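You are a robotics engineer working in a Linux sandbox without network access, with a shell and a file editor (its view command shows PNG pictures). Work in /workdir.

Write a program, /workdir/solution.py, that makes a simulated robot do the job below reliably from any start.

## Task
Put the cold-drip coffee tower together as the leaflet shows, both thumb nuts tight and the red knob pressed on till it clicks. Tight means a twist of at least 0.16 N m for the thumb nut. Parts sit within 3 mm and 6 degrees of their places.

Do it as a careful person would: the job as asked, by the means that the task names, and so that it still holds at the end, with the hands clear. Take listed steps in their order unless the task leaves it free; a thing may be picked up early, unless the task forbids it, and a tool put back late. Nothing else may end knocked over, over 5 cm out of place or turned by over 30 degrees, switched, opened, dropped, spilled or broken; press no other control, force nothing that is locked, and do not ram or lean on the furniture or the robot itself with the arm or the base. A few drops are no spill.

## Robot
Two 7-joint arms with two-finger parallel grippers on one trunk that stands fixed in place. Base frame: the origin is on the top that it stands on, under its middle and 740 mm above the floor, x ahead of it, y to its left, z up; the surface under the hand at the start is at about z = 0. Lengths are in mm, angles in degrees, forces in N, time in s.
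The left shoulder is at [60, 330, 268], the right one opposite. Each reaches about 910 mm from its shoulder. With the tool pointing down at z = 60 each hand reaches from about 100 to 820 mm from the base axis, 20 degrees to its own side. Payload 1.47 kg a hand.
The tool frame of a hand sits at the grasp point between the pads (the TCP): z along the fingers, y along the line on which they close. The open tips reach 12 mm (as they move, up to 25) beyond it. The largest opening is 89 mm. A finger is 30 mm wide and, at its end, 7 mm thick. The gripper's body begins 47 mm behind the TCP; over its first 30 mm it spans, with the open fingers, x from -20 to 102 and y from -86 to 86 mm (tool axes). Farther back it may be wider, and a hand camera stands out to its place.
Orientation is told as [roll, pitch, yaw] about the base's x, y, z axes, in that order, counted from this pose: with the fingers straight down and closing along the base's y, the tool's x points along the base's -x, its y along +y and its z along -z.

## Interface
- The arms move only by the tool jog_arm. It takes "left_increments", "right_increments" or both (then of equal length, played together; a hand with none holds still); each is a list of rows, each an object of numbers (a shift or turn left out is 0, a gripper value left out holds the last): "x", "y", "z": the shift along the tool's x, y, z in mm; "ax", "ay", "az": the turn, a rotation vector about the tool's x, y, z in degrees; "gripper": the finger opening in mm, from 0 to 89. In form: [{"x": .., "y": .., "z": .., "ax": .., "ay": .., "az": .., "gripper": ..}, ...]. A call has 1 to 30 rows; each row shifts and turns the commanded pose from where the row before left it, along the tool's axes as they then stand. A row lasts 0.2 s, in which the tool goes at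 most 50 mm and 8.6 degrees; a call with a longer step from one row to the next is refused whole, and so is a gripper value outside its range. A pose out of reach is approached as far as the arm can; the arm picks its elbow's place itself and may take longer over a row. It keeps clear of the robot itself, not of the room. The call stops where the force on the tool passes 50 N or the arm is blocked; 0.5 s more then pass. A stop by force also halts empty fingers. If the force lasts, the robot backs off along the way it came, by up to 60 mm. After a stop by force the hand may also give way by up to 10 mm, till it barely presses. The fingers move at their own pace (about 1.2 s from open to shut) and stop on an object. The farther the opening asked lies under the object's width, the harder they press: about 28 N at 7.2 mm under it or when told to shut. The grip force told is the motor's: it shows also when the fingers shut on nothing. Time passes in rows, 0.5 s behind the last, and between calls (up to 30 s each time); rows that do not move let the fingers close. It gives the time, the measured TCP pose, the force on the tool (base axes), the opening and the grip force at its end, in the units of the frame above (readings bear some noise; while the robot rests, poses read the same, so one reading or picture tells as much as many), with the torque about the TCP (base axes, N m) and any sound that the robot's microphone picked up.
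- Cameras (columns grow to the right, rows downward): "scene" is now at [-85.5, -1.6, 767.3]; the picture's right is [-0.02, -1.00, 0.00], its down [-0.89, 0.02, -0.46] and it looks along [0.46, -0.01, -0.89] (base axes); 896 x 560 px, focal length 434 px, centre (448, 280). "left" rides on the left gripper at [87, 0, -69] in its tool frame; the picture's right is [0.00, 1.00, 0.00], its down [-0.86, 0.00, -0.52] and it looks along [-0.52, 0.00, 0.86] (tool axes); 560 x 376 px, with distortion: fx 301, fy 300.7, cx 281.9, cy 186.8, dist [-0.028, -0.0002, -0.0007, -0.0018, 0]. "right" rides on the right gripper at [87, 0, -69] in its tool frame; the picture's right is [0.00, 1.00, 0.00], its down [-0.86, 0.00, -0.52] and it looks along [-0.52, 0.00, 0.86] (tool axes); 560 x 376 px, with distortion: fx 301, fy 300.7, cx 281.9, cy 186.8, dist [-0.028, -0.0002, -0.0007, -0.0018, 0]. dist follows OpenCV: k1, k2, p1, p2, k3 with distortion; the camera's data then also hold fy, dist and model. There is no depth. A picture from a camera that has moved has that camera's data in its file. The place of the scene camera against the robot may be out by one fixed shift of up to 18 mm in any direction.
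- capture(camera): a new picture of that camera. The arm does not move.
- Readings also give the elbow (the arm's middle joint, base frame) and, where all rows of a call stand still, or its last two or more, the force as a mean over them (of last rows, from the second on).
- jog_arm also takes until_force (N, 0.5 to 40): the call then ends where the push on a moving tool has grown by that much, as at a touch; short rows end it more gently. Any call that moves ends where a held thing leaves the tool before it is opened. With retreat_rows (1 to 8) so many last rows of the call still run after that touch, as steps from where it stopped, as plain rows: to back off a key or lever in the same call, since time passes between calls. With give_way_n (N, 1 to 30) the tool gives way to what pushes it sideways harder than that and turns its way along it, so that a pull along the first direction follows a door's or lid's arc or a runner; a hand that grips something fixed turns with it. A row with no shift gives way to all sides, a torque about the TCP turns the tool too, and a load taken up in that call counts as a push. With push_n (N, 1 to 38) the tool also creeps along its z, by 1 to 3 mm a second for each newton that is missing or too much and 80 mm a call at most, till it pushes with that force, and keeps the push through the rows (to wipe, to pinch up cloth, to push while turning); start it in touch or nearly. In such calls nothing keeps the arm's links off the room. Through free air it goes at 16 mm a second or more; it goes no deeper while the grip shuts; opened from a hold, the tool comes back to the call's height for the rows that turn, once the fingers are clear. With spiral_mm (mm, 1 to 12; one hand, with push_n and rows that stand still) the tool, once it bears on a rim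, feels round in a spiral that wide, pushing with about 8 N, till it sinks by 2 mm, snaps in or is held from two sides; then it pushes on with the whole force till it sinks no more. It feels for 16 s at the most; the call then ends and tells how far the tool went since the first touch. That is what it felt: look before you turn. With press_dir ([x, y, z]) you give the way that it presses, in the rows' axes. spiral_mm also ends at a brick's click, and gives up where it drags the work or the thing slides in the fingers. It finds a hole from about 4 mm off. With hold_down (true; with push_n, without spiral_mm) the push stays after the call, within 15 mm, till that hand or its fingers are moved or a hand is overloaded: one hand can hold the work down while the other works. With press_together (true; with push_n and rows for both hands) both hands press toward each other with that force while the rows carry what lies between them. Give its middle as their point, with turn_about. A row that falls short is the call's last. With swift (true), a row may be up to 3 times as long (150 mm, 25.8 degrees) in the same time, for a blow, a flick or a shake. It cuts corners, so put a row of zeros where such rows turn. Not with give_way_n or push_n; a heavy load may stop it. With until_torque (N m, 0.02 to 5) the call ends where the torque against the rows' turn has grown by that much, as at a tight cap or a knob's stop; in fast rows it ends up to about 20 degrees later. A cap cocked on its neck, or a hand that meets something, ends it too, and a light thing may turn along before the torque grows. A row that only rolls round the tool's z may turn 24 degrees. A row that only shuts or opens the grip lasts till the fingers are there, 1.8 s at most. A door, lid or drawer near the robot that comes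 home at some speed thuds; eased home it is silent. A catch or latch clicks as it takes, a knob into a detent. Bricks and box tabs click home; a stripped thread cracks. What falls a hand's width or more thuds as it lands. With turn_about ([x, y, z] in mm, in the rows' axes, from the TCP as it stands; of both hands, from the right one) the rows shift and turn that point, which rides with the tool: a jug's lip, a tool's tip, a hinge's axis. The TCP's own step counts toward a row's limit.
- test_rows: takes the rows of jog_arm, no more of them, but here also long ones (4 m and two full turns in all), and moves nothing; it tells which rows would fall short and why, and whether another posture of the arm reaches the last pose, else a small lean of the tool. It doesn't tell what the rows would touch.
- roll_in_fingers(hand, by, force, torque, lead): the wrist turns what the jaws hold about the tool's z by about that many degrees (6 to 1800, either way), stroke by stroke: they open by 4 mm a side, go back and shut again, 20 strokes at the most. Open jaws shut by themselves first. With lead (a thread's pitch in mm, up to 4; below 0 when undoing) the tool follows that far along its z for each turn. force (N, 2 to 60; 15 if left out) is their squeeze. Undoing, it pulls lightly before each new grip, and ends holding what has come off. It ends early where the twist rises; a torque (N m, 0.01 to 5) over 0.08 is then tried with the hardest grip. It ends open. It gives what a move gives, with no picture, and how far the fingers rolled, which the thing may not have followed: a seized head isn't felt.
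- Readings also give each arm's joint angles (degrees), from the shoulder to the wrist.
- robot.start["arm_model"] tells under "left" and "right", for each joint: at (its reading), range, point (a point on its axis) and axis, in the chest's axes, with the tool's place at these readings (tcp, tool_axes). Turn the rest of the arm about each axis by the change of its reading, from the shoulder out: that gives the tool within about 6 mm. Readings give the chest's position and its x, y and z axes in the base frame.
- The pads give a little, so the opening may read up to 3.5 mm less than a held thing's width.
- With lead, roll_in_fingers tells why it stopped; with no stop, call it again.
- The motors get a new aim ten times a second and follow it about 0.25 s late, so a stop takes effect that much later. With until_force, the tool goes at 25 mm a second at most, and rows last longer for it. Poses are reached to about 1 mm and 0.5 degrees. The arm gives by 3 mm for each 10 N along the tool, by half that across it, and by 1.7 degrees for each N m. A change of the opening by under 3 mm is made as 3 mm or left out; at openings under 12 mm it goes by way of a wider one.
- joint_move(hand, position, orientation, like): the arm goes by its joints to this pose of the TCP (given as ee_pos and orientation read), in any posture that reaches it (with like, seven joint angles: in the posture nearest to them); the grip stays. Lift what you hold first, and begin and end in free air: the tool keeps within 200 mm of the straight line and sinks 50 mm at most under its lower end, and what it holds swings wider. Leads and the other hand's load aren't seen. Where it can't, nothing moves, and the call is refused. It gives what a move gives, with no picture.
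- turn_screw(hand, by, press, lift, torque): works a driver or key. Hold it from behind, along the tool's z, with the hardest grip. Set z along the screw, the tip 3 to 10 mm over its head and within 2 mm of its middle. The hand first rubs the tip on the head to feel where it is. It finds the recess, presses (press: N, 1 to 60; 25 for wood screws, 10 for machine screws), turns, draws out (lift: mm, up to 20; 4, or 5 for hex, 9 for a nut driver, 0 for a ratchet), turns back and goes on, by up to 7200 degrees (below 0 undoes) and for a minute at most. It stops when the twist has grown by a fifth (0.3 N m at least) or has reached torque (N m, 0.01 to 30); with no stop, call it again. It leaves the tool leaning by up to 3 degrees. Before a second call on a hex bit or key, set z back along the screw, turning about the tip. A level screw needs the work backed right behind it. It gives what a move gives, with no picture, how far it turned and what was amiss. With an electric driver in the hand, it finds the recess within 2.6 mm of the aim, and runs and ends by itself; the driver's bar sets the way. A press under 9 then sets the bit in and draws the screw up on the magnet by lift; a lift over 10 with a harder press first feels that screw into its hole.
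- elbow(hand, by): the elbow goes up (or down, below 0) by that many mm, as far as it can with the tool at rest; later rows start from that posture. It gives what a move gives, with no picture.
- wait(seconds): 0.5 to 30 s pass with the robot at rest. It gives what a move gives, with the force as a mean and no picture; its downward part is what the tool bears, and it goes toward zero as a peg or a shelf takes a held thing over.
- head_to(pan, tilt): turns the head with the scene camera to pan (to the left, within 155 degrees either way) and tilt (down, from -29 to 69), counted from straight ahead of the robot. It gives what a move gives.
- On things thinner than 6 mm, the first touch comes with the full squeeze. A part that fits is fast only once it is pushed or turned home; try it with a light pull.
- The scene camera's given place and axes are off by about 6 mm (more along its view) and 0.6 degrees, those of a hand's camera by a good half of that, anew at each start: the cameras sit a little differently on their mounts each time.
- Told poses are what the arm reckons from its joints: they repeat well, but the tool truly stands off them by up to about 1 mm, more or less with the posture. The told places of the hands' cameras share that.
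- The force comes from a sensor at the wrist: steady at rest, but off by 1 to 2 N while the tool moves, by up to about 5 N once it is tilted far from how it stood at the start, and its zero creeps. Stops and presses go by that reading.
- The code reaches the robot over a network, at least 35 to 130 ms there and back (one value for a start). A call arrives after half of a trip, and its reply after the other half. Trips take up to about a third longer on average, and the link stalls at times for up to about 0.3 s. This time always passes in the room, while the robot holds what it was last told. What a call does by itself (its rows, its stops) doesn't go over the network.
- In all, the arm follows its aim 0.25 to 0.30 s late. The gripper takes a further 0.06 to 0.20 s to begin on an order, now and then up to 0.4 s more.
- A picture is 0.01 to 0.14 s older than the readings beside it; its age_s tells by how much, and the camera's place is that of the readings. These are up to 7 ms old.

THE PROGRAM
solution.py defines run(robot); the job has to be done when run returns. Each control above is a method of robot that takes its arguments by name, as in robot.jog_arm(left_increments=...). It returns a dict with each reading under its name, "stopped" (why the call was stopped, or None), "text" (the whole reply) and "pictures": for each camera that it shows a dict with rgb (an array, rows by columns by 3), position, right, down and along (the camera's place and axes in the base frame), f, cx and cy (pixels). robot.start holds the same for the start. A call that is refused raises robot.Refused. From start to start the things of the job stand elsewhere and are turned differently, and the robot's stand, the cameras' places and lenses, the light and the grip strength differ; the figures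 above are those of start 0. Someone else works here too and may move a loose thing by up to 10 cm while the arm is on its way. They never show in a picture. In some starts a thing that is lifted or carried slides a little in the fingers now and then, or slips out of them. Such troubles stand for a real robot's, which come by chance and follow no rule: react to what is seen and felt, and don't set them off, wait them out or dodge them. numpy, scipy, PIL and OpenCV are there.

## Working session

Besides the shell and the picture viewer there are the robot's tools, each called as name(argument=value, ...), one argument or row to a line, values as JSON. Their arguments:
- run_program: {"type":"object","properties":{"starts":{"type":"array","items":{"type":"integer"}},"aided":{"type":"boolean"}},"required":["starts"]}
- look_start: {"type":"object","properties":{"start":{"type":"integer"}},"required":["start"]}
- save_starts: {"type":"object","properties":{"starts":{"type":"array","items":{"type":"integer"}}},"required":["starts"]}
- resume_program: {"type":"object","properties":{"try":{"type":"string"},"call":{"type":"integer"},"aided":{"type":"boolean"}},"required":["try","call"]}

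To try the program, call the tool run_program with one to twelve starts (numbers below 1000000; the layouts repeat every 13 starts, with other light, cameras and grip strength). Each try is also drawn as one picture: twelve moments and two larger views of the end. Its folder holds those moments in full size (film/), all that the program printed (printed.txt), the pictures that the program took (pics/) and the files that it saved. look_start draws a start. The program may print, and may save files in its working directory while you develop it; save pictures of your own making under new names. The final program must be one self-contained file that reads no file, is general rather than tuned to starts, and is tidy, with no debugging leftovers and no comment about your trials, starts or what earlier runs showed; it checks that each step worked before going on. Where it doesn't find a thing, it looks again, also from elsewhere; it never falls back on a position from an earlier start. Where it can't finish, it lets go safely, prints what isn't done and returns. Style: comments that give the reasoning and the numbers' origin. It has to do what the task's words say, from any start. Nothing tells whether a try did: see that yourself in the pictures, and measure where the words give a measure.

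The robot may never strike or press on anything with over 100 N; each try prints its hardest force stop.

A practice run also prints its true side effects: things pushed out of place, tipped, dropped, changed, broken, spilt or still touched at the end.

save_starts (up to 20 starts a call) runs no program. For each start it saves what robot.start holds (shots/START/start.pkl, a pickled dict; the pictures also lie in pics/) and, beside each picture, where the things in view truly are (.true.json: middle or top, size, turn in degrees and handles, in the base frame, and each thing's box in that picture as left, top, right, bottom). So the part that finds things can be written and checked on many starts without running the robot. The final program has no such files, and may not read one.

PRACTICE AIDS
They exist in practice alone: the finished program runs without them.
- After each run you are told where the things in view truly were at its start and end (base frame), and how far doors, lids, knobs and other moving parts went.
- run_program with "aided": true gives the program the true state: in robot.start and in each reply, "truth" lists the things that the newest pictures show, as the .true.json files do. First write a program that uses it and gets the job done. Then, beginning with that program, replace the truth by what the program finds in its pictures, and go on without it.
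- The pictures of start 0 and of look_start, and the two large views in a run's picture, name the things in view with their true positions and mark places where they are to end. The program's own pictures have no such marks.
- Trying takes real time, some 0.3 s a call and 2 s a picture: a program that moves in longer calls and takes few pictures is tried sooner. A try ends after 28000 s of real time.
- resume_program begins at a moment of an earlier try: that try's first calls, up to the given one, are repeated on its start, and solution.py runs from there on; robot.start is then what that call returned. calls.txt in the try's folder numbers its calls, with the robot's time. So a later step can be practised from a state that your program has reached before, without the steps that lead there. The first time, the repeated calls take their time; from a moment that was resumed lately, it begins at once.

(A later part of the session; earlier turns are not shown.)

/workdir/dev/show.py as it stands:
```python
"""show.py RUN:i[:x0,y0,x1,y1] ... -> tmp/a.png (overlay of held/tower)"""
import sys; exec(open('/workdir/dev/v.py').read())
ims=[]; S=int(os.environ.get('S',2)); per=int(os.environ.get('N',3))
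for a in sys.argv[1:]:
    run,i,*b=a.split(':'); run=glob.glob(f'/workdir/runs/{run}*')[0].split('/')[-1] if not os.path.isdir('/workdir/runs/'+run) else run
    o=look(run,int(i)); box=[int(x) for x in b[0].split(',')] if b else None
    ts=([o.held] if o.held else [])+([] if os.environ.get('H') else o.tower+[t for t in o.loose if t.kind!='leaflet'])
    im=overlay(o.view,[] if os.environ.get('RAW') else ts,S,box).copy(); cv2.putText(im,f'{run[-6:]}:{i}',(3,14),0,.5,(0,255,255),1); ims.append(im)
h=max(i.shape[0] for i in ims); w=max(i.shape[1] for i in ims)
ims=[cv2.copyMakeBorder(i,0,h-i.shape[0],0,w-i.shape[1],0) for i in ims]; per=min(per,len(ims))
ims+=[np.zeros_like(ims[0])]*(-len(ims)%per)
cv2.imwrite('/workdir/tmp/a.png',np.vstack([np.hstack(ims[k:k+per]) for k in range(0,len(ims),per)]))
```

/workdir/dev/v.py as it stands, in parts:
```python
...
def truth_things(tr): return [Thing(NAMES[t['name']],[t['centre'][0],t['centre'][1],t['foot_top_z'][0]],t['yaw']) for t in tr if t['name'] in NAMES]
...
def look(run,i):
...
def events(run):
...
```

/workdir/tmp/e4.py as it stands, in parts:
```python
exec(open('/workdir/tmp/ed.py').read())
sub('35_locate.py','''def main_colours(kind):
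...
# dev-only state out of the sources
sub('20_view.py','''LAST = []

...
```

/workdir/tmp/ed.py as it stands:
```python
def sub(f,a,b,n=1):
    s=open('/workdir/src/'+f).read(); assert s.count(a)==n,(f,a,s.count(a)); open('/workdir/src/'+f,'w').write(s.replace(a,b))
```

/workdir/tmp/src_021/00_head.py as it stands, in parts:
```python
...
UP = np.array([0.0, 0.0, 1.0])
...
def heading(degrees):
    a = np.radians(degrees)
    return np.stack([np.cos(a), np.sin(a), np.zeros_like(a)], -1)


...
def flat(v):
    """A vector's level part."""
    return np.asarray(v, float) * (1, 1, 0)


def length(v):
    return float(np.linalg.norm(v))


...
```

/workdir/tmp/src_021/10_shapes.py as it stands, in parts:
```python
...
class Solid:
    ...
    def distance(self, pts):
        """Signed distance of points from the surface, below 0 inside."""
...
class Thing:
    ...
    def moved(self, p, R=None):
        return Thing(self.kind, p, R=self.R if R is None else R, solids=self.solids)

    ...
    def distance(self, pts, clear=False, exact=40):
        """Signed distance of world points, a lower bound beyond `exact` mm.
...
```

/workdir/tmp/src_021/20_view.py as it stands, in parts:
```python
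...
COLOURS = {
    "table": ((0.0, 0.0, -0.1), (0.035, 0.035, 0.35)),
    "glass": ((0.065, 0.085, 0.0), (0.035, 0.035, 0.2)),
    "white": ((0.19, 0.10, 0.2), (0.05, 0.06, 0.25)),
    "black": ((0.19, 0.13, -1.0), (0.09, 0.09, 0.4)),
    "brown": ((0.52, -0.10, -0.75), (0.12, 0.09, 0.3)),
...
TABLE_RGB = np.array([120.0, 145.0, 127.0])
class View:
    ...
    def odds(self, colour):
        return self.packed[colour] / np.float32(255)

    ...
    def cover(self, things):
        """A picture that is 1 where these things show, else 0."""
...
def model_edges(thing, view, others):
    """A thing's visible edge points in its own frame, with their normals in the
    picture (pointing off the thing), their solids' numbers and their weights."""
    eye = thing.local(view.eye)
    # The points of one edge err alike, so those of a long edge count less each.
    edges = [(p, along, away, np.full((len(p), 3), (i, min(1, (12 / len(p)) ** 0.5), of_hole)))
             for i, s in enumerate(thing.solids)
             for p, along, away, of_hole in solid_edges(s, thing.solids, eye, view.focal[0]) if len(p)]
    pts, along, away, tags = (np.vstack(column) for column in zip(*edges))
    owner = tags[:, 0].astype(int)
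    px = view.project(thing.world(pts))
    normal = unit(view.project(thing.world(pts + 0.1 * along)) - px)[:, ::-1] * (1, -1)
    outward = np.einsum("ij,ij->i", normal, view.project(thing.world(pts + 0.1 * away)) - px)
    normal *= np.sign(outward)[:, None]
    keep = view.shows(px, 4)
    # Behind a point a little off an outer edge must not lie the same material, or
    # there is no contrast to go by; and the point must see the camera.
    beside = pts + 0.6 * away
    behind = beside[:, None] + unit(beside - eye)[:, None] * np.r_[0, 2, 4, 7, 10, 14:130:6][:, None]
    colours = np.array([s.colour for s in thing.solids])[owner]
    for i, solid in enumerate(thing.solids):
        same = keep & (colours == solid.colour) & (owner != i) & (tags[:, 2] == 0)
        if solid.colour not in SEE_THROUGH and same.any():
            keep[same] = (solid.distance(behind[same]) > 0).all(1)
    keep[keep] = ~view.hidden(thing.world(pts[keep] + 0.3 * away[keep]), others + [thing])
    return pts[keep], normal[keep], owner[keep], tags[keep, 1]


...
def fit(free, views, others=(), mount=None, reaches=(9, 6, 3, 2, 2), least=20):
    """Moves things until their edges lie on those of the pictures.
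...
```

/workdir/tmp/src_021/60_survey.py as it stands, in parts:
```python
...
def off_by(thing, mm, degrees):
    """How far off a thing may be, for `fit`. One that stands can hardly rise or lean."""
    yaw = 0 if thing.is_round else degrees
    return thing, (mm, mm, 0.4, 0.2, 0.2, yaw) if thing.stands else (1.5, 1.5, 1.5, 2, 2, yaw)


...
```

```bash
cd /workdir; cat > tmp/a.py <<'EOF'
exec(open('/workdir/dev/v.py').read())
from collections import defaultdict
D=defaultdict(list)
for run in sorted(glob.glob('/workdir/runs/0[12][0-9]*')):
    run=run.split('/')[-1]
    if run<'017' or not os.path.exists(f'/workdir/runs/{run}/log.txt'): continue
    on=None
    for i,what,kind,l in events(run):
        if what=='place': on=dict(run=run[-3:],i=i,tilt=float(l.split('[')[1].split()[0]),cam=float(l.split('[')[1].split()[3]),kind=kind)
        if on and what=='onto' and 'onto' not in on:
            v=np.array(l.split('[')[1].split(']')[0].split(),float); c=heading(on['cam']); on['onto']=(float(l.split()[3]),v@c,v@np.cross(UP,c))
        if on and what=='down':
            if 'onto' in on: D[on['kind']].append((on['run'],on['tilt'],*on['onto'],float(l.split()[4])))
            on=None
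for k,v in D.items():
    print(k,'; '.join('%s t%d f%.1f %.1f,%.1f>%.0f'%x for x in v))
EOF
python3 tmp/a.py; S=3 N=3 python3 dev/show.py 021_start219:66:170,60,390,330 021_start219:85:170,60,390,330 021_start219:104:170,60,390,330
```

```text
funnel 143 t0 f0.6 -0.5,-0.3>-1; 145 t0 f0.7 -0.6,0.1>-1; 146 t0 f0.6 -0.5,-0.0>-0; 148 t0 f0.7 0.0,-1.6>-0; 161 t0 f0.6 -0.0,-0.0>-1; 169 t0 f0.6 0.0,0.1>-0; 171 t0 f0.6 0.6,-0.0>-1; 171 t0 f0.6 0.2,-0.7>-1; 174 t0 f0.6 0.1,-1.6>-0; 178 t0 f0.6 -0.6,0.4>-0; 196 t0 f0.7 -0.0,-0.0>-1; 199 t0 f0.6 -0.3,-0.4>-0; 201 t0 f0.7 -0.1,-0.0>-1; 202 t0 f0.6 -0.6,0.5>-1; 203 t0 f0.7 -0.1,0.0>-0; 204 t0 f0.6 -0.7,-0.0>-1; 207 t0 f0.6 0.6,-1.2>-0; 209 t0 f0.7 0.0,-0.0>-1; 218 t0 f0.7 -0.8,0.1>-1; 219 t0 f0.6 0.4,-1.0>-0
cylinder 143 t0 f0.7 0.1,0.0>27; 145 t-15 f0.7 -0.5,-0.0>27; 146 t0 f0.7 -0.3,-0.1>28; 148 t0 f0.8 -0.3,0.0>-1; 161 t0 f0.7 0.1,-0.0>26; 169 t0 f0.8 -0.2,-0.4>26; 171 t-15 f0.7 0.3,-0.4>-0; 171 t0 f0.8 0.1,-0.2>27; 174 t0 f0.8 0.0,-0.1>26; 178 t0 f0.6 0.5,0.1>26; 196 t0 f0.5 0.5,0.5>27; 199 t0 f0.6 0.3,-1.1>27; 201 t0 f0.6 0.5,0.2>27; 202 t-15 f0.7 0.1,-0.1>27; 203 t0 f0.8 0.8,0.8>27; 204 t0 f0.8 -0.1,0.2>26; 207 t0 f0.7 -0.7,-0.6>27; 209 t0 f0.6 0.5,0.2>27; 218 t0 f0.8 0.1,0.3>26; 219 t-30 f1.0 0.0,0.2>28
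filter 143 t0 f0.7 -0.1,0.0>-0; 145 t0 f0.7 -0.7,-1.5>-1; 146 t0 f0.7 -0.7,0.3>-0; 148 t0 f0.7 -0.4,-0.2>-0; 161 t0 f0.7 0.2,-0.1>-0; 174 t0 f0.7 0.1,-0.4>-0; 178 t0 f0.7 0.0,-0.0>0; 196 t0 f0.6 0.4,0.0>-0; 199 t0 f0.7 -0.3,0.6>0; 201 t0 f0.7 0.1,-0.1>-0; 202 t0 f0.7 0.8,-1.0>-0; 203 t0 f0.7 0.1,0.2>-1; 204 t0 f0.8 0.1,-0.2>0; 207 t0 f0.7 0.1,0.0>-0; 209 t0 f0.7 0.2,-0.0>-0; 218 t0 f0.8 0.2,0.0>-0; 219 t0 f0.7 0.2,-2.1>0
dish 143 t0 f0.9 -0.5,-0.1>-0; 145 t0 f0.9 -0.4,-0.2>-0; 146 t0 f0.8 -0.5,0.0>-0; 148 t0 f0.9 -0.8,-0.3>0; 161 t0 f1.0 0.0,0.0>-0; 171 t0 f0.9 0.7,-0.5>-2; 171 t0 f0.9 -0.3,-0.5>-0; 174 t0 f0.9 0.3,0.4>-0; 178 t0 f0.9 -0.1,-0.0>-0; 196 t0 f0.9 -0.5,-0.6>-0; 199 t-15 f0.8 -0.8,0.2>0; 201 t0 f0.9 -0.6,-0.1>-0; 202 t0 f1.0 0.1,0.3>-0; 203 t0 f0.9 0.0,0.1>0; 204 t0 f0.8 -0.9,-0.2>-0; 207 t0 f1.0 0.0,0.1>-0; 209 t0 f0.9 -0.1,-0.4>-0; 218 t0 f0.9 0.0,0.3>0; 219 t-30 f0.5 4.4,-0.3>24; 219 t0 f0.4 0.5,-1.8>24; 219 t0 f0.8 3.3,3.8>1
tank 143 t-15 f0.7 0.7,0.2>18; 145 t0 f0.6 0.4,0.2>0; 146 t15 f0.5 0.8,-0.7>18; 148 t0 f0.6 1.2,0.0>0; 174 t0 f0.7 -0.3,-0.1>0; 178 t0 f0.6 0.2,0.2>0; 199 t0 f0.7 1.1,-0.9>0; 201 t0 f0.5 -0.3,-0.4>0; 202 t0 f0.6 0.9,-0.1>0; 203 t0 f0.6 0.5,0.3>0; 204 t-30 f0.8 0.5,-0.1>0; 207 t0 f0.7 1.0,-0.1>18; 209 t0 f0.5 0.5,-0.5>-0; 218 t0 f0.5 0.3,0.0>0; 219 t-15 f0.7 0.9,-1.4>1
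valve 143 t0 f0.6 -0.4,-0.3>-0; 145 t0 f0.7 -1.0,-1.6>-0; 146 t0 f0.6 0.2,-0.1>-0; 148 t0 f0.8 -0.9,0.7>-0; 178 t-15 f0.7 0.4,-1.2>-0; 199 t0 f0.7 1.0,-0.0>-0; 201 t0 f0.7 0.6,0.7>-0; 202 t0 f0.7 0.1,0.5>0; 203 t0 f0.7 0.0,-0.1>-0; 204 t0 f0.7 0.3,0.1>-0; 207 t0 f0.6 -0.2,-0.1>-0; 209 t0 f0.7 -0.1,-0.2>-0; 218 t0 f0.7 -0.7,-0.7>-0; 219 t0 f0.7 1.6,2.2>-0
lid 143 t0 f0.7 -0.1,-0.2>0; 145 t15 f0.6 -1.5,-0.0>-0; 146 t0 f0.7 -0.4,0.9>0; 148 t0 f0.8 -0.0,1.2>0; 178 t0 f0.7 -0.4,-1.3>0; 199 t0 f0.8 -0.5,-0.4>-0; 201 t-30 f0.7 -2.0,0.1>1; 202 t0 f0.8 -0.9,-0.2>-0; 203 t0 f0.8 -0.1,-0.4>0; 204 t-15 f0.7 -0.9,0.3>-0; 207 t0 f0.8 -1.3,-0.5>-0; 209 t0 f0.8 -0.5,-0.2>-0; 218 t0 f0.8 -1.0,0.5>-0; 219 t0 f0.8 -0.8,-0.9>0
knob 143 t0 f0.4 -0.1,-0.5>-1; 145 t0 f0.5 -0.8,-1.1>-1; 146 t0 f0.4 -0.2,-0.1>-0; 148 t-15 f0.4 -1.0,-0.3>-0; 178 t0 f0.3 -0.3,0.1>9; 178 t0 f0.4 0.2,0.5>8; 178 t0 f0.5 -0.4,-0.5>-0; 199 t0 f1.0 -0.3,-0.4>-0; 201 t0 f1.0 2.0,-0.5>-0; 202 t-15 f0.8 -0.4,-0.1>-0; 203 t0 f0.9 0.1,-0.1>-0; 204 t-15 f0.8 0.4,-0.0>-0; 207 t0 f1.0 0.4,-0.3>0; 209 t0 f0.9 0.1,-0.2>-0; 218 t0 f1.0 -0.9,-0.7>-0; 219 t0 f0.7 0.1,0.6>-0
```

View /workdir/tmp/a.png

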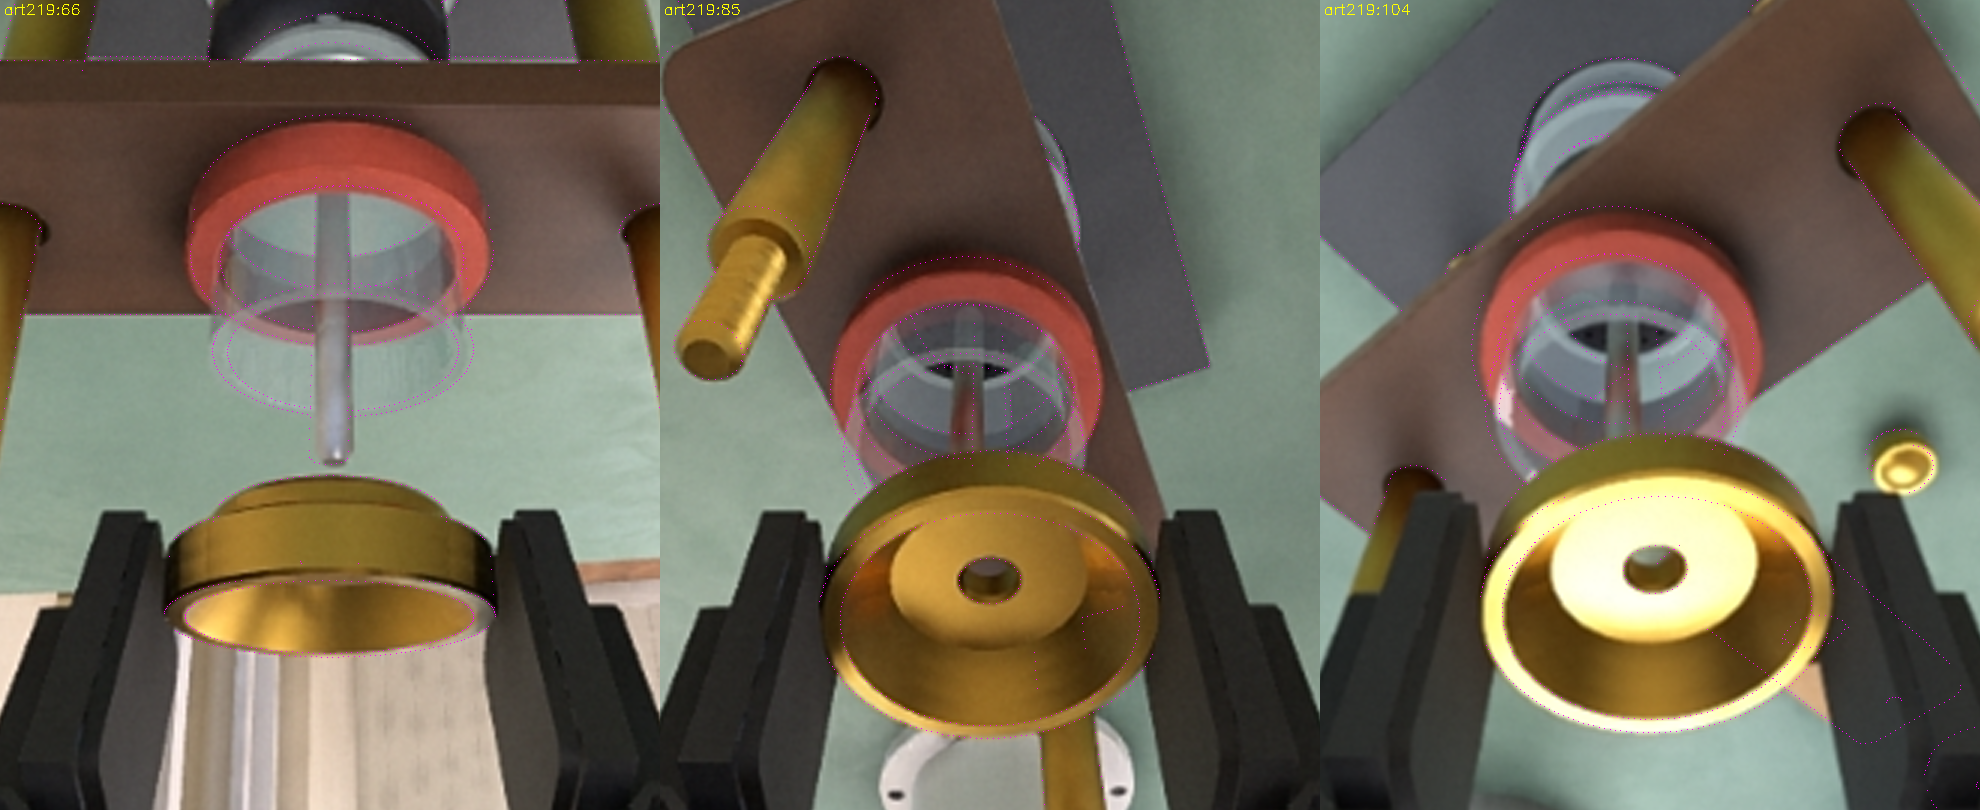

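```bash
cd /workdir; S=4 N=4 python3 dev/show.py 021_start203:68:220,110,340,230 021_start203:104:220,110,340,230 021_start203:106:220,170,340,290 021_start203:109:220,140,340,260 021_start218:105:220,110,340,230 021_start218:107:220,170,340,290 021_start218:109:220,170,340,290 021_start204:83:220,140,340,260; grep -E "refined (nut|dish)|found (nut|dish)" runs/021_start203/log.txt runs/021_start218/log.txt runs/021_start204/log.txt | cut -c10-120 | head -40
```

```text
start203/log.txt:138 #23 found dish 0.85 [135.  15.   0.] 0.00
start203/log.txt:138 #23 found nut 0.86 [140. 100.   0.] 0.00
start203/log.txt:138 #23 found nut 0.80 [ 42.5 160.    0. ] 0.00
start203/log.txt:138 #23 refined dish 0.57 [133.66  14.69   0.04] -0.00
start203/log.txt:138 #23 refined nut 0.53 [141.95 102.59  -0.05] 0.00
start203/log.txt:138 #23 refined nut 0.57 [ 43.71 161.44   0.  ] 0.00
start203/log.txt:223 #33 refined dish 0.57 [133.8   14.76   0.03] -0.00
start203/log.txt:223 #33 refined nut 0.43 [140.57 101.62  -0.05] 0.00
start203/log.txt:223 #33 refined nut 0.50 [ 44.05 161.31  -0.03] 0.00
start203/log.txt:637 #77 refined dish 0.55 [134.03  15.23  -0.03] 0.00
start203/log.txt:637 #77 refined nut 0.56 [140.58 101.76  -0.07] 0.00
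start203/log.txt:637 #77 refined nut 0.38 [ 43.42 160.62  -0.04] 0.00
start203/log.txt:699 #87 refined nut 0.59 [140.08 101.65  -0.06] 0.00
start203/log.txt:699 #87 refined nut 0.37 [ 42.86 160.34  -0.05] 0.00
start203/log.txt:1005 #121 refined nut 0.51 [ 44.02 161.49  -0.09] 0.00
start218/log.txt:132 #23 found dish 0.84 [425. 310.   0.] 0.00
start218/log.txt:132 #23 found nut 0.91 [452.5  75.    0. ] 0.00
start218/log.txt:132 #23 found nut 0.81 [ 412.5 -217.5    0. ] 0.00
start218/log.txt:132 #23 refined dish 0.58 [424.68 308.71  -0.07] 0.00
start218/log.txt:132 #23 refined nut 0.53 [453.54  75.15  -0.02] -0.00
start218/log.txt:132 #23 refined nut 0.75 [ 411.28 -217.89    0.02] -0.00
start218/log.txt:274 #41 refined dish 0.62 [424.73 309.23  -0.06] 0.00
start218/log.txt:274 #41 refined nut 0.65 [453.41  75.59   0.05] -0.00
start218/log.txt:274 #41 refined nut 0.60 [ 411.2  -217.97    0.1 ] -0.00
start204/log.txt:131 #23 found dish 0.86 [125.   67.5   0. ] 0.00
start204/log.txt:131 #23 found nut 0.86 [117.5 122.5   0. ] 0.00
start204/log.txt:131 #23 found nut 0.81 [ 352.5 -322.5    0. ] 0.00
start204/log.txt:131 #23 refined dish 0.72 [123.57  67.29  -0.02] -0.00
start204/log.txt:131 #23 refined nut 0.50 [116.76 122.19   0.  ] 0.00
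start204/log.txt:131 #23 refined nut 0.69 [ 352.01 -323.47    0.02] 0.00
```

View /workdir/tmp/a.png

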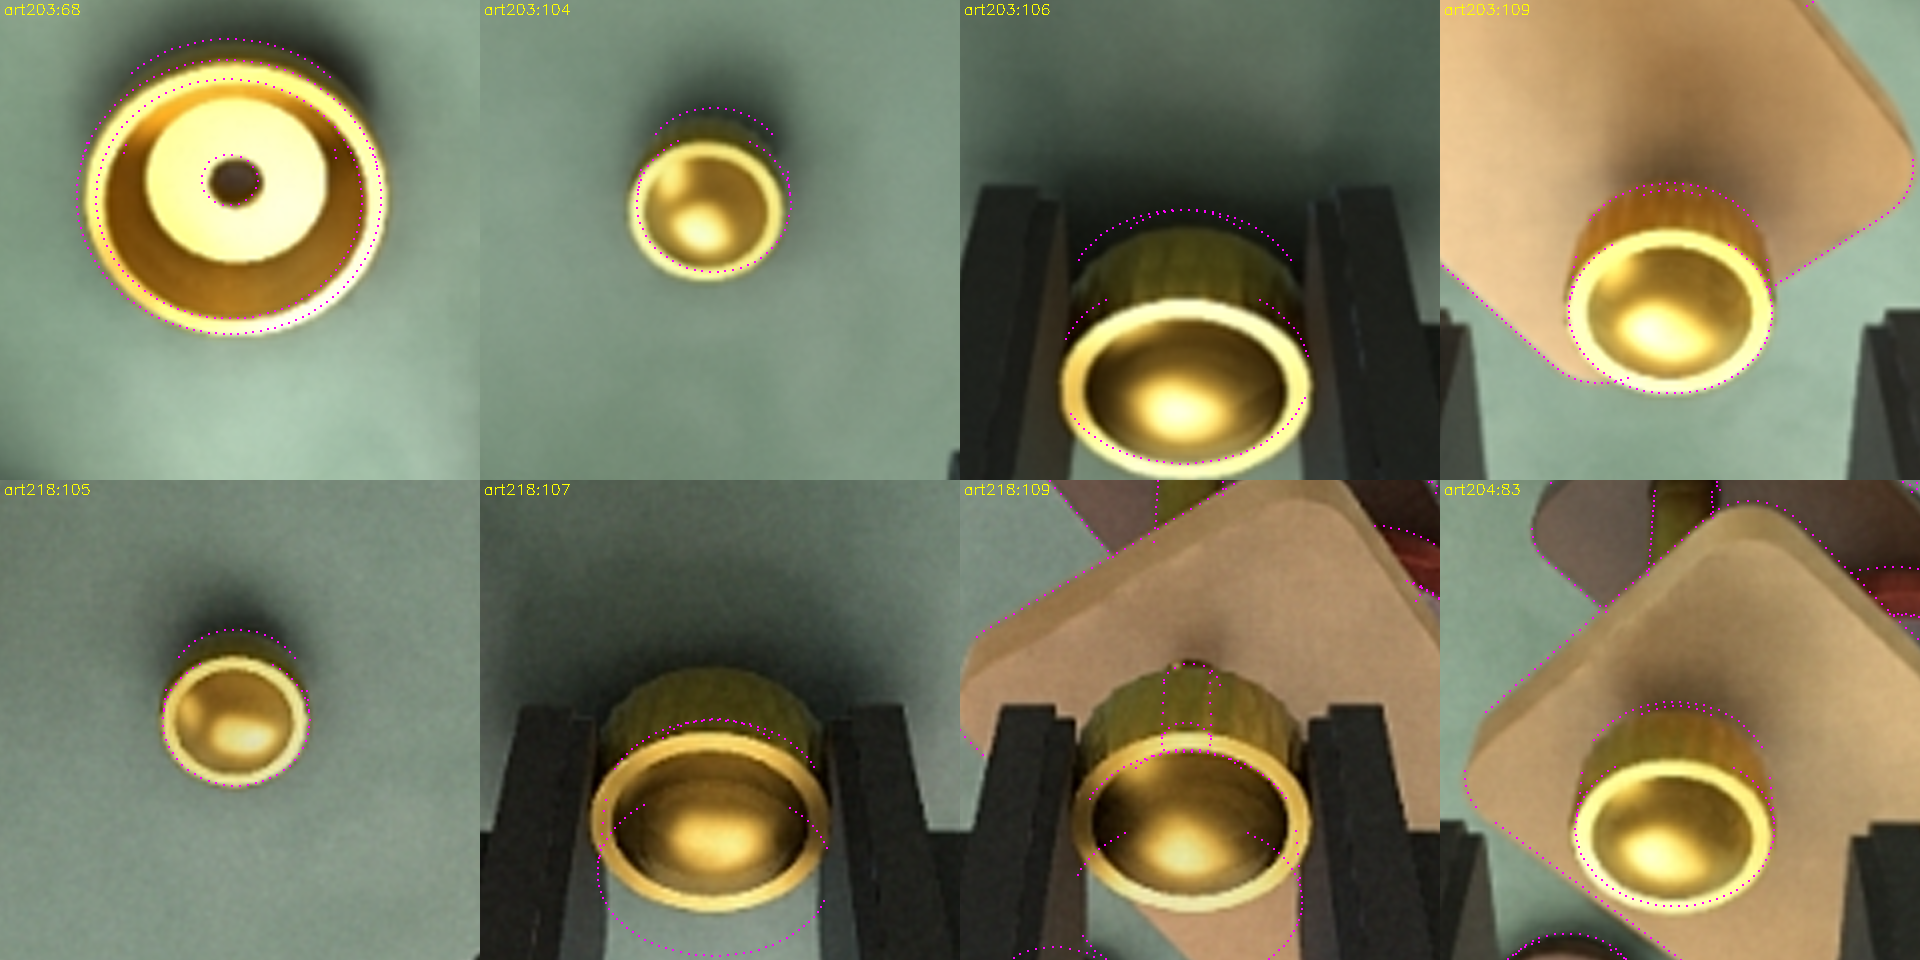

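```bash
cd /workdir; cat > tmp/a.py <<'EOF'
exec(open('/workdir/dev/v.py').read())
# tint of pixels inside nut / dish outlines that are not taken for brass
rows=[]
for run in sorted(glob.glob('/workdir/runs/02*')):
    run=run.split('/')[-1]
    for i,what,kind,l in events(run):
        if what=='hover' and kind in('nut','dish'):
            o=look(run,i-1); v=o.view; p=np.array(l.split('[')[1].split(']')[0].split(),float)
            tr=[t for t in truth_things(o.d['truth']) if t.kind==kind]; t=min(tr,key=lambda t:length(t.p-p))
            m=cv2.erode(v.cover([t]),np.ones((7,7)))>0
            soft=cv2.GaussianBlur(v.rgb.astype(np.float32),(0,0),.7)+6; log=np.log(soft/(TABLE_RGB/v.balance))
            tint=np.dstack([log[...,0]-log[...,1],log[...,2]-log[...,1],log.mean(2)])
            bad=m&(v.odds('brass')<.5)
            print(run[-3:],kind,'%.2f'%(bad.sum()/m.sum()),np.median(tint[bad],0) if bad.any() else '',np.median(v.rgb[bad],0) if bad.any() else '',max(COLOURS,key=lambda c:v.odds(c)[bad].sum()),TABLE_RGB/v.balance)
            rows.append(tint[bad])
r=np.vstack(rows); b=r[r[:,2]>0]; print(len(r),len(b),np.percentile(b,[5,25,50,75,95],axis=0))
EOF
python3 tmp/a.py
```

```text
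196 dish 0.01 [ 0.16 -0.08 -1.22] [34. 34. 30.] black [120.4  142.2  131.22]
196 nut 0.00 [ 0.11 -0.25 -0.68] [67. 71. 50.] brass [120.61 143.22 131.42]
196 nut 0.00 [ 0.34 -0.37 -0.19] [142.  118.   71.5] beech [125.45 147.29 132.86]
196 nut 0.18 [ 0.03 -0.04 -0.59] [56. 65. 56.] table [108.38 128.21 118.08]
199 dish 0.38 [ 0.12 -0.08  0.48] [255. 255. 215.] white [142.7  160.23 146.81]
199 nut 0.00   table [130.57 148.38 134.05]
199 nut 0.00 [ 0.27 -0.34 -0.11] [151. 138.  91.] brass [129.23 155.38 144.49]
201 dish 0.00 [ 0.71 -0.17 -1.86] [29. 13.  9.] brass [132.32 145.73 126.79]
201 nut 0.00   table [146.2  160.33 140.83]
201 nut 0.03 [ 0.12 -0.19  0.39] [255. 249. 182.] brass [152.84 167.04 146.42]
202 dish 0.01 [ 0.15 -0.07 -1.18] [37. 36. 30.] black [124.29 138.66 123.08]
202 nut 0.00   table [110.92 124.07 109.82]
202 nut 0.00   table [103.23 121.11 108.59]
203 dish 0.27 [ 0.17 -0.13  0.43] [255. 255. 192.] white [144.06 170.69 148.08]
203 dish 0.20 [ 0.17 -0.18  0.48] [255. 255. 184.] brass [135.1  160.14 138.96]
203 dish 0.01 [ 0.09 -0.09 -1.15] [32. 36. 28.] black [113.74 133.93 115.31]
203 nut 0.03 [ 0.16 -0.16  0.51] [249.  252.  187.5] brass [129.98 153.66 133.82]
203 nut 0.03 [ 0.19 -0.19  0.45] [250. 242. 176.] brass [125.93 147.92 127.97]
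204 dish 0.01 [ 0.35 -0.13 -1.04] [52. 43. 34.] brown [127.12 151.71 129.05]
204 nut 0.00   table [118.61 138.89 119.56]
204 nut 0.02 [ 0.17 -0.15  0.44] [249. 250. 187.] brass [138.94 164.69 142.02]
207 dish 0.01 [ 0.05 -0.11 -1.19] [27.5 33.  25. ] black [105.33 125.03 111.11]
207 nut 0.00   table [110.63 134.5  118.53]
207 nut 0.00   table [108.8  128.61 113.91]
209 dish 0.01 [ 0.2  -0.08 -1.17] [33. 34. 29.] black [109.19 131.86 120.47]
209 nut 0.00   table [114.6  139.43 126.57]
209 nut 0.00 [ 0.32 -0.36 -0.21] [135. 113.  69.] beech [122.86 141.68 125.65]
209 nut 0.00   table [106.31 128.65 117.16]
218 dish 0.01 [ 0.06 -0.11 -1.49] [31. 35. 29.] black [150.75 178.19 164.44]
218 nut 0.01 [ 0.17 -0.2   0.42] [255. 255. 197.] brass [143.24 170.02 156.77]
218 nut 0.02 [ 0.15 -0.2   0.41] [228. 225. 166.] brass [131.08 150.02 134.35]
219 dish 0.08 [ 0.17 -0.18  0.54] [255. 248. 187.] brass [126.94 145.63 131.9 ]
219 nut 0.00   table [122.46 145.29 135.43]
219 nut 0.00 [ 0.13 -0.22 -0.86] [65. 68. 50.] brass [141.09 166.72 154.59]
3598 3090 [[ 0.12 -0.25  0.16]
 [ 0.12 -0.19  0.42]
 [ 0.17 -0.14  0.47]
 [ 0.17 -0.06  0.5 ]
 [ 0.25  0.03  0.54]]
```

```bash
cd /workdir; cat > dev/t_hover.py <<'EOF'
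"""hover / held / check fits against the truth, several variants"""
exec(open('/workdir/dev/v.py').read())
from collections import defaultdict
def best(thing,spread,view,others,tries):
    out=[]
    for off,reaches,credit in tries:
        t=thing.moved(thing.p+off); f,=fit([(t,spread)],[view],others,reaches=reaches); out.append((f+credit,f,t))
    return max(out,key=first)[1:]
N=(4,3,2,2); W=(12,9,6,3,2,2); Z=np.zeros(3)
VAR={'A':[(Z,W,0)],'B':[(Z,N,0),(Z,W,0)],'C':[(Z,N,0),(Z,W,0)]+[(3.5*heading(a),N,0) for a in (0,90,180,270)]}
R=defaultdict(list); rng=np.random.default_rng(0); P=float(os.environ.get('P',0))
for run in sorted(glob.glob('/workdir/runs/0*')):
    run=run.split('/')[-1]
    if run<'019' or not os.path.exists(f'/workdir/runs/{run}/log.txt'): continue
    for i,what,kind,l in events(run):
        if what!='hover' or kind not in sys.argv[1:]: continue
        o=look(run,i-1); p=np.array(l.split('[')[1].split(']')[0].split(),float)
        tr=[t for t in truth_things(o.d['truth'] or []) if t.kind==kind and length(t.p-p)<15]
        if not tr: continue
        th=min([t for t in o.loose if t.kind==kind],key=lambda t:length(t.p-p)); others=[t for t in o.loose+o.tower if t is not th]
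        if P: th.p=th.p+P*heading(rng.uniform(0,360))
        res={k:best(*off_by(th,8,4),o.view,others,v) for k,v in VAR.items()}
        R[kind].append([(f,length(flat(t.p-tr[0].p))) for f,t in res.values()]+[(0,length(flat(th.p-tr[0].p)))])
for k,v in R.items():
    v=np.array(v); print(k,len(v),' | '.join('%s f %.2f min %.2f e %.1f max %.1f n>2.5 %d'%(n,v[:,j,0].mean(),v[:,j,0].min(),v[:,j,1].mean(),v[:,j,1].max(),(v[:,j,1]>2.5).sum()) for j,n in enumerate(list(VAR)+['prior'])))
EOF
(python3 dev/t_hover.py nut dish knob valve filter carafe; echo; P=4 python3 dev/t_hover.py nut dish knob valve filter carafe) > tmp/o1 & (python3 dev/t_hover.py tank lid funnel cylinder walnut beech; echo; P=4 python3 dev/t_hover.py tank lid funnel cylinder walnut beech) > tmp/o2; wait; cat tmp/o1 tmp/o2
```

```text
carafe 17 A f 0.60 min 0.53 e 1.0 max 2.1 n>2.5 0 | B f 0.61 min 0.53 e 1.0 max 2.1 n>2.5 0 | C f 0.61 min 0.53 e 1.0 max 2.1 n>2.5 0 | prior f 0.00 min 0.00 e 1.2 max 2.6 n>2.5 1
filter 19 A f 0.86 min 0.76 e 1.0 max 1.8 n>2.5 0 | B f 0.86 min 0.76 e 1.0 max 1.8 n>2.5 0 | C f 0.86 min 0.76 e 1.0 max 1.8 n>2.5 0 | prior f 0.00 min 0.00 e 1.4 max 2.9 n>2.5 4
dish 18 A f 0.69 min 0.21 e 1.7 max 7.5 n>2.5 3 | B f 0.74 min 0.32 e 1.1 max 3.0 n>2.5 1 | C f 0.77 min 0.37 e 1.0 max 4.1 n>2.5 1 | prior f 0.00 min 0.00 e 0.9 max 3.1 n>2.5 1
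nut 28 A f 0.57 min 0.39 e 1.4 max 8.0 n>2.5 2 | B f 0.62 min 0.46 e 0.9 max 1.7 n>2.5 0 | C f 0.66 min 0.49 e 1.0 max 2.2 n>2.5 0 | prior f 0.00 min 0.00 e 1.1 max 2.6 n>2.5 2
valve 12 A f 0.70 min 0.22 e 1.1 max 4.6 n>2.5 2 | B f 0.71 min 0.23 e 1.1 max 4.9 n>2.5 2 | C f 0.74 min 0.30 e 0.8 max 4.7 n>2.5 1 | prior f 0.00 min 0.00 e 1.5 max 3.0 n>2.5 2
knob 16 A f 0.98 min 0.86 e 0.7 max 1.4 n>2.5 0 | B f 0.98 min 0.86 e 0.7 max 1.4 n>2.5 0 | C f 0.98 min 0.86 e 0.7 max 1.4 n>2.5 0 | prior f 0.00 min 0.00 e 0.8 max 2.2 n>2.5 0

carafe 17 A f 0.60 min 0.53 e 1.0 max 2.1 n>2.5 0 | B f 0.61 min 0.53 e 1.0 max 2.1 n>2.5 0 | C f 0.61 min 0.53 e 1.0 max 2.1 n>2.5 0 | prior f 0.00 min 0.00 e 4.1 max 5.7 n>2.5 16
filter 19 A f 0.86 min 0.74 e 1.0 max 1.9 n>2.5 0 | B f 0.86 min 0.74 e 1.0 max 1.9 n>2.5 0 | C f 0.86 min 0.74 e 1.0 max 1.9 n>2.5 0 | prior f 0.00 min 0.00 e 4.1 max 5.2 n>2.5 17
dish 18 A f 0.74 min 0.32 e 1.1 max 3.1 n>2.5 1 | B f 0.74 min 0.32 e 1.1 max 3.1 n>2.5 1 | C f 0.76 min 0.32 e 0.9 max 2.2 n>2.5 0 | prior f 0.00 min 0.00 e 4.2 max 6.1 n>2.5 18
nut 28 A f 0.58 min 0.32 e 1.8 max 11.2 n>2.5 3 | B f 0.61 min 0.42 e 1.1 max 3.2 n>2.5 2 | C f 0.63 min 0.50 e 1.1 max 3.1 n>2.5 1 | prior f 0.00 min 0.00 e 4.3 max 6.4 n>2.5 27
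valve 12 A f 0.71 min 0.24 e 1.1 max 4.6 n>2.5 2 | B f 0.73 min 0.30 e 0.8 max 4.8 n>2.5 1 | C f 0.73 min 0.30 e 0.9 max 4.8 n>2.5 1 | prior f 0.00 min 0.00 e 4.4 max 6.3 n>2.5 11
knob 16 A f 0.98 min 0.88 e 0.7 max 1.4 n>2.5 0 | B f 0.98 min 0.88 e 0.7 max 1.4 n>2.5 0 | C f 0.98 min 0.92 e 0.7 max 1.4 n>2.5 0 | prior f 0.00 min 0.00 e 4.2 max 6.2 n>2.5 16
funnel 18 A f 0.90 min 0.60 e 0.6 max 1.0 n>2.5 0 | B f 0.90 min 0.60 e 0.6 max 1.0 n>2.5 0 | C f 0.90 min 0.61 e 0.6 max 1.0 n>2.5 0 | prior f 0.00 min 0.00 e 0.8 max 2.3 n>2.5 0
walnut 19 A f 0.87 min 0.57 e 0.8 max 3.9 n>2.5 1 | B f 0.89 min 0.81 e 0.6 max 1.3 n>2.5 0 | C f 0.90 min 0.82 e 0.6 max 1.3 n>2.5 0 | prior f 0.00 min 0.00 e 0.9 max 1.9 n>2.5 0
cylinder 16 A f 0.83 min 0.74 e 0.8 max 1.7 n>2.5 0 | B f 0.83 min 0.74 e 0.8 max 1.7 n>2.5 0 | C f 0.84 min 0.74 e 0.7 max 1.6 n>2.5 0 | prior f 0.00 min 0.00 e 1.1 max 2.0 n>2.5 0
tank 15 A f 0.64 min 0.56 e 0.8 max 1.6 n>2.5 0 | B f 0.64 min 0.56 e 0.8 max 1.6 n>2.5 0 | C f 0.65 min 0.56 e 0.8 max 1.6 n>2.5 0 | prior f 0.00 min 0.00 e 0.7 max 1.6 n>2.5 0
beech 13 A f 0.92 min 0.66 e 0.9 max 5.1 n>2.5 1 | B f 0.95 min 0.92 e 0.6 max 1.5 n>2.5 0 | C f 0.95 min 0.92 e 0.6 max 1.5 n>2.5 0 | prior f 0.00 min 0.00 e 1.1 max 2.1 n>2.5 0
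lid 13 A f 0.83 min 0.59 e 0.8 max 1.3 n>2.5 0 | B f 0.83 min 0.60 e 0.8 max 1.3 n>2.5 0 | C f 0.84 min 0.61 e 0.8 max 1.3 n>2.5 0 | prior f 0.00 min 0.00 e 0.7 max 1.3 n>2.5 0

funnel 18 A f 0.90 min 0.59 e 0.6 max 1.0 n>2.5 0 | B f 0.90 min 0.61 e 0.6 max 1.0 n>2.5 0 | C f 0.90 min 0.61 e 0.6 max 1.0 n>2.5 0 | prior f 0.00 min 0.00 e 4.1 max 5.1 n>2.5 18
walnut 19 A f 0.87 min 0.57 e 0.8 max 3.9 n>2.5 1 | B f 0.90 min 0.82 e 0.6 max 1.3 n>2.5 0 | C f 0.90 min 0.82 e 0.6 max 1.3 n>2.5 0 | prior f 0.00 min 0.00 e 4.1 max 5.6 n>2.5 17
cylinder 16 A f 0.83 min 0.74 e 0.8 max 1.7 n>2.5 0 | B f 0.83 min 0.74 e 0.8 max 1.7 n>2.5 0 | C f 0.84 min 0.74 e 0.8 max 1.7 n>2.5 0 | prior f 0.00 min 0.00 e 4.4 max 5.6 n>2.5 16
tank 15 A f 0.64 min 0.56 e 0.8 max 1.7 n>2.5 0 | B f 0.64 min 0.56 e 0.8 max 1.7 n>2.5 0 | C f 0.65 min 0.56 e 0.8 max 1.7 n>2.5 0 | prior f 0.00 min 0.00 e 4.2 max 5.3 n>2.5 15
beech 13 A f 0.92 min 0.66 e 0.9 max 5.1 n>2.5 1 | B f 0.92 min 0.66 e 0.9 max 4.2 n>2.5 1 | C f 0.95 min 0.92 e 0.6 max 1.5 n>2.5 0 | prior f 0.00 min 0.00 e 4.3 max 6.0 n>2.5 13
lid 13 A f 0.83 min 0.55 e 0.8 max 1.3 n>2.5 0 | B f 0.83 min 0.58 e 0.8 max 1.3 n>2.5 0 | C f 0.83 min 0.61 e 0.8 max 1.3 n>2.5 0 | prior f 0.00 min 0.00 e 4.1 max 4.9 n>2.5 13
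```

```bash
cd /workdir; cp src/20_view.py tmp/20_old.py; cat > tmp/e5.py <<'EOF'
exec(open('/workdir/tmp/ed.py').read())
f='20_view.py'
sub(f,'''    for i, solid in enumerate(thing.solids):
        same = keep & (colours == solid.colour) & (owner != i) & (tags[:, 2] == 0)
''','''    outer = tags[:, 2] == 0
    for i, solid in enumerate(thing.solids):
        if solid.colour == "brass":
            outer[owner == i] &= (solid.distance(behind[owner == i]) > 0).all(1)
    for i, solid in enumerate(thing.solids):
        same = keep & outer & (colours == solid.colour) & (owner != i)
''')
EOF
python3 tmp/e5.py; python3 dev/t_hover.py nut dish valve > tmp/o1 & P=4 python3 dev/t_hover.py nut dish valve > tmp/o2; wait; cat tmp/o1 tmp/o2;  S=4 N=4 python3 dev/show.py 021_start203:104:220,110,340,230 021_start203:109:220,140,340,260 021_start219:134:220,110,340,230 021_start219:147:220,90,340,210
```

```text
dish 18 A f 0.69 min 0.21 e 1.7 max 7.5 n>2.5 3 | B f 0.74 min 0.32 e 1.1 max 3.1 n>2.5 1 | C f 0.77 min 0.37 e 1.0 max 4.1 n>2.5 1 | prior f 0.00 min 0.00 e 0.9 max 3.1 n>2.5 1
nut 28 A f 0.51 min 0.26 e 1.4 max 6.8 n>2.5 4 | B f 0.57 min 0.38 e 0.9 max 3.2 n>2.5 1 | C f 0.58 min 0.38 e 0.9 max 3.2 n>2.5 1 | prior f 0.00 min 0.00 e 1.1 max 2.6 n>2.5 2
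valve 12 A f 0.69 min 0.28 e 1.2 max 5.0 n>2.5 2 | B f 0.70 min 0.29 e 1.2 max 4.9 n>2.5 2 | C f 0.72 min 0.29 e 0.9 max 4.9 n>2.5 1 | prior f 0.00 min 0.00 e 1.5 max 3.0 n>2.5 2
dish 18 A f 0.68 min 0.32 e 1.4 max 4.2 n>2.5 3 | B f 0.69 min 0.32 e 1.4 max 4.2 n>2.5 3 | C f 0.71 min 0.33 e 1.2 max 4.2 n>2.5 2 | prior f 0.00 min 0.00 e 4.2 max 5.5 n>2.5 18
nut 28 A f 0.52 min 0.28 e 1.4 max 6.7 n>2.5 4 | B f 0.54 min 0.28 e 1.4 max 6.7 n>2.5 4 | C f 0.55 min 0.39 e 1.2 max 5.1 n>2.5 4 | prior f 0.00 min 0.00 e 4.3 max 6.5 n>2.5 28
valve 12 A f 0.68 min 0.20 e 1.2 max 4.9 n>2.5 2 | B f 0.69 min 0.27 e 1.3 max 5.0 n>2.5 2 | C f 0.70 min 0.27 e 1.2 max 4.9 n>2.5 2 | prior f 0.00 min 0.00 e 4.7 max 6.6 n>2.5 12
```

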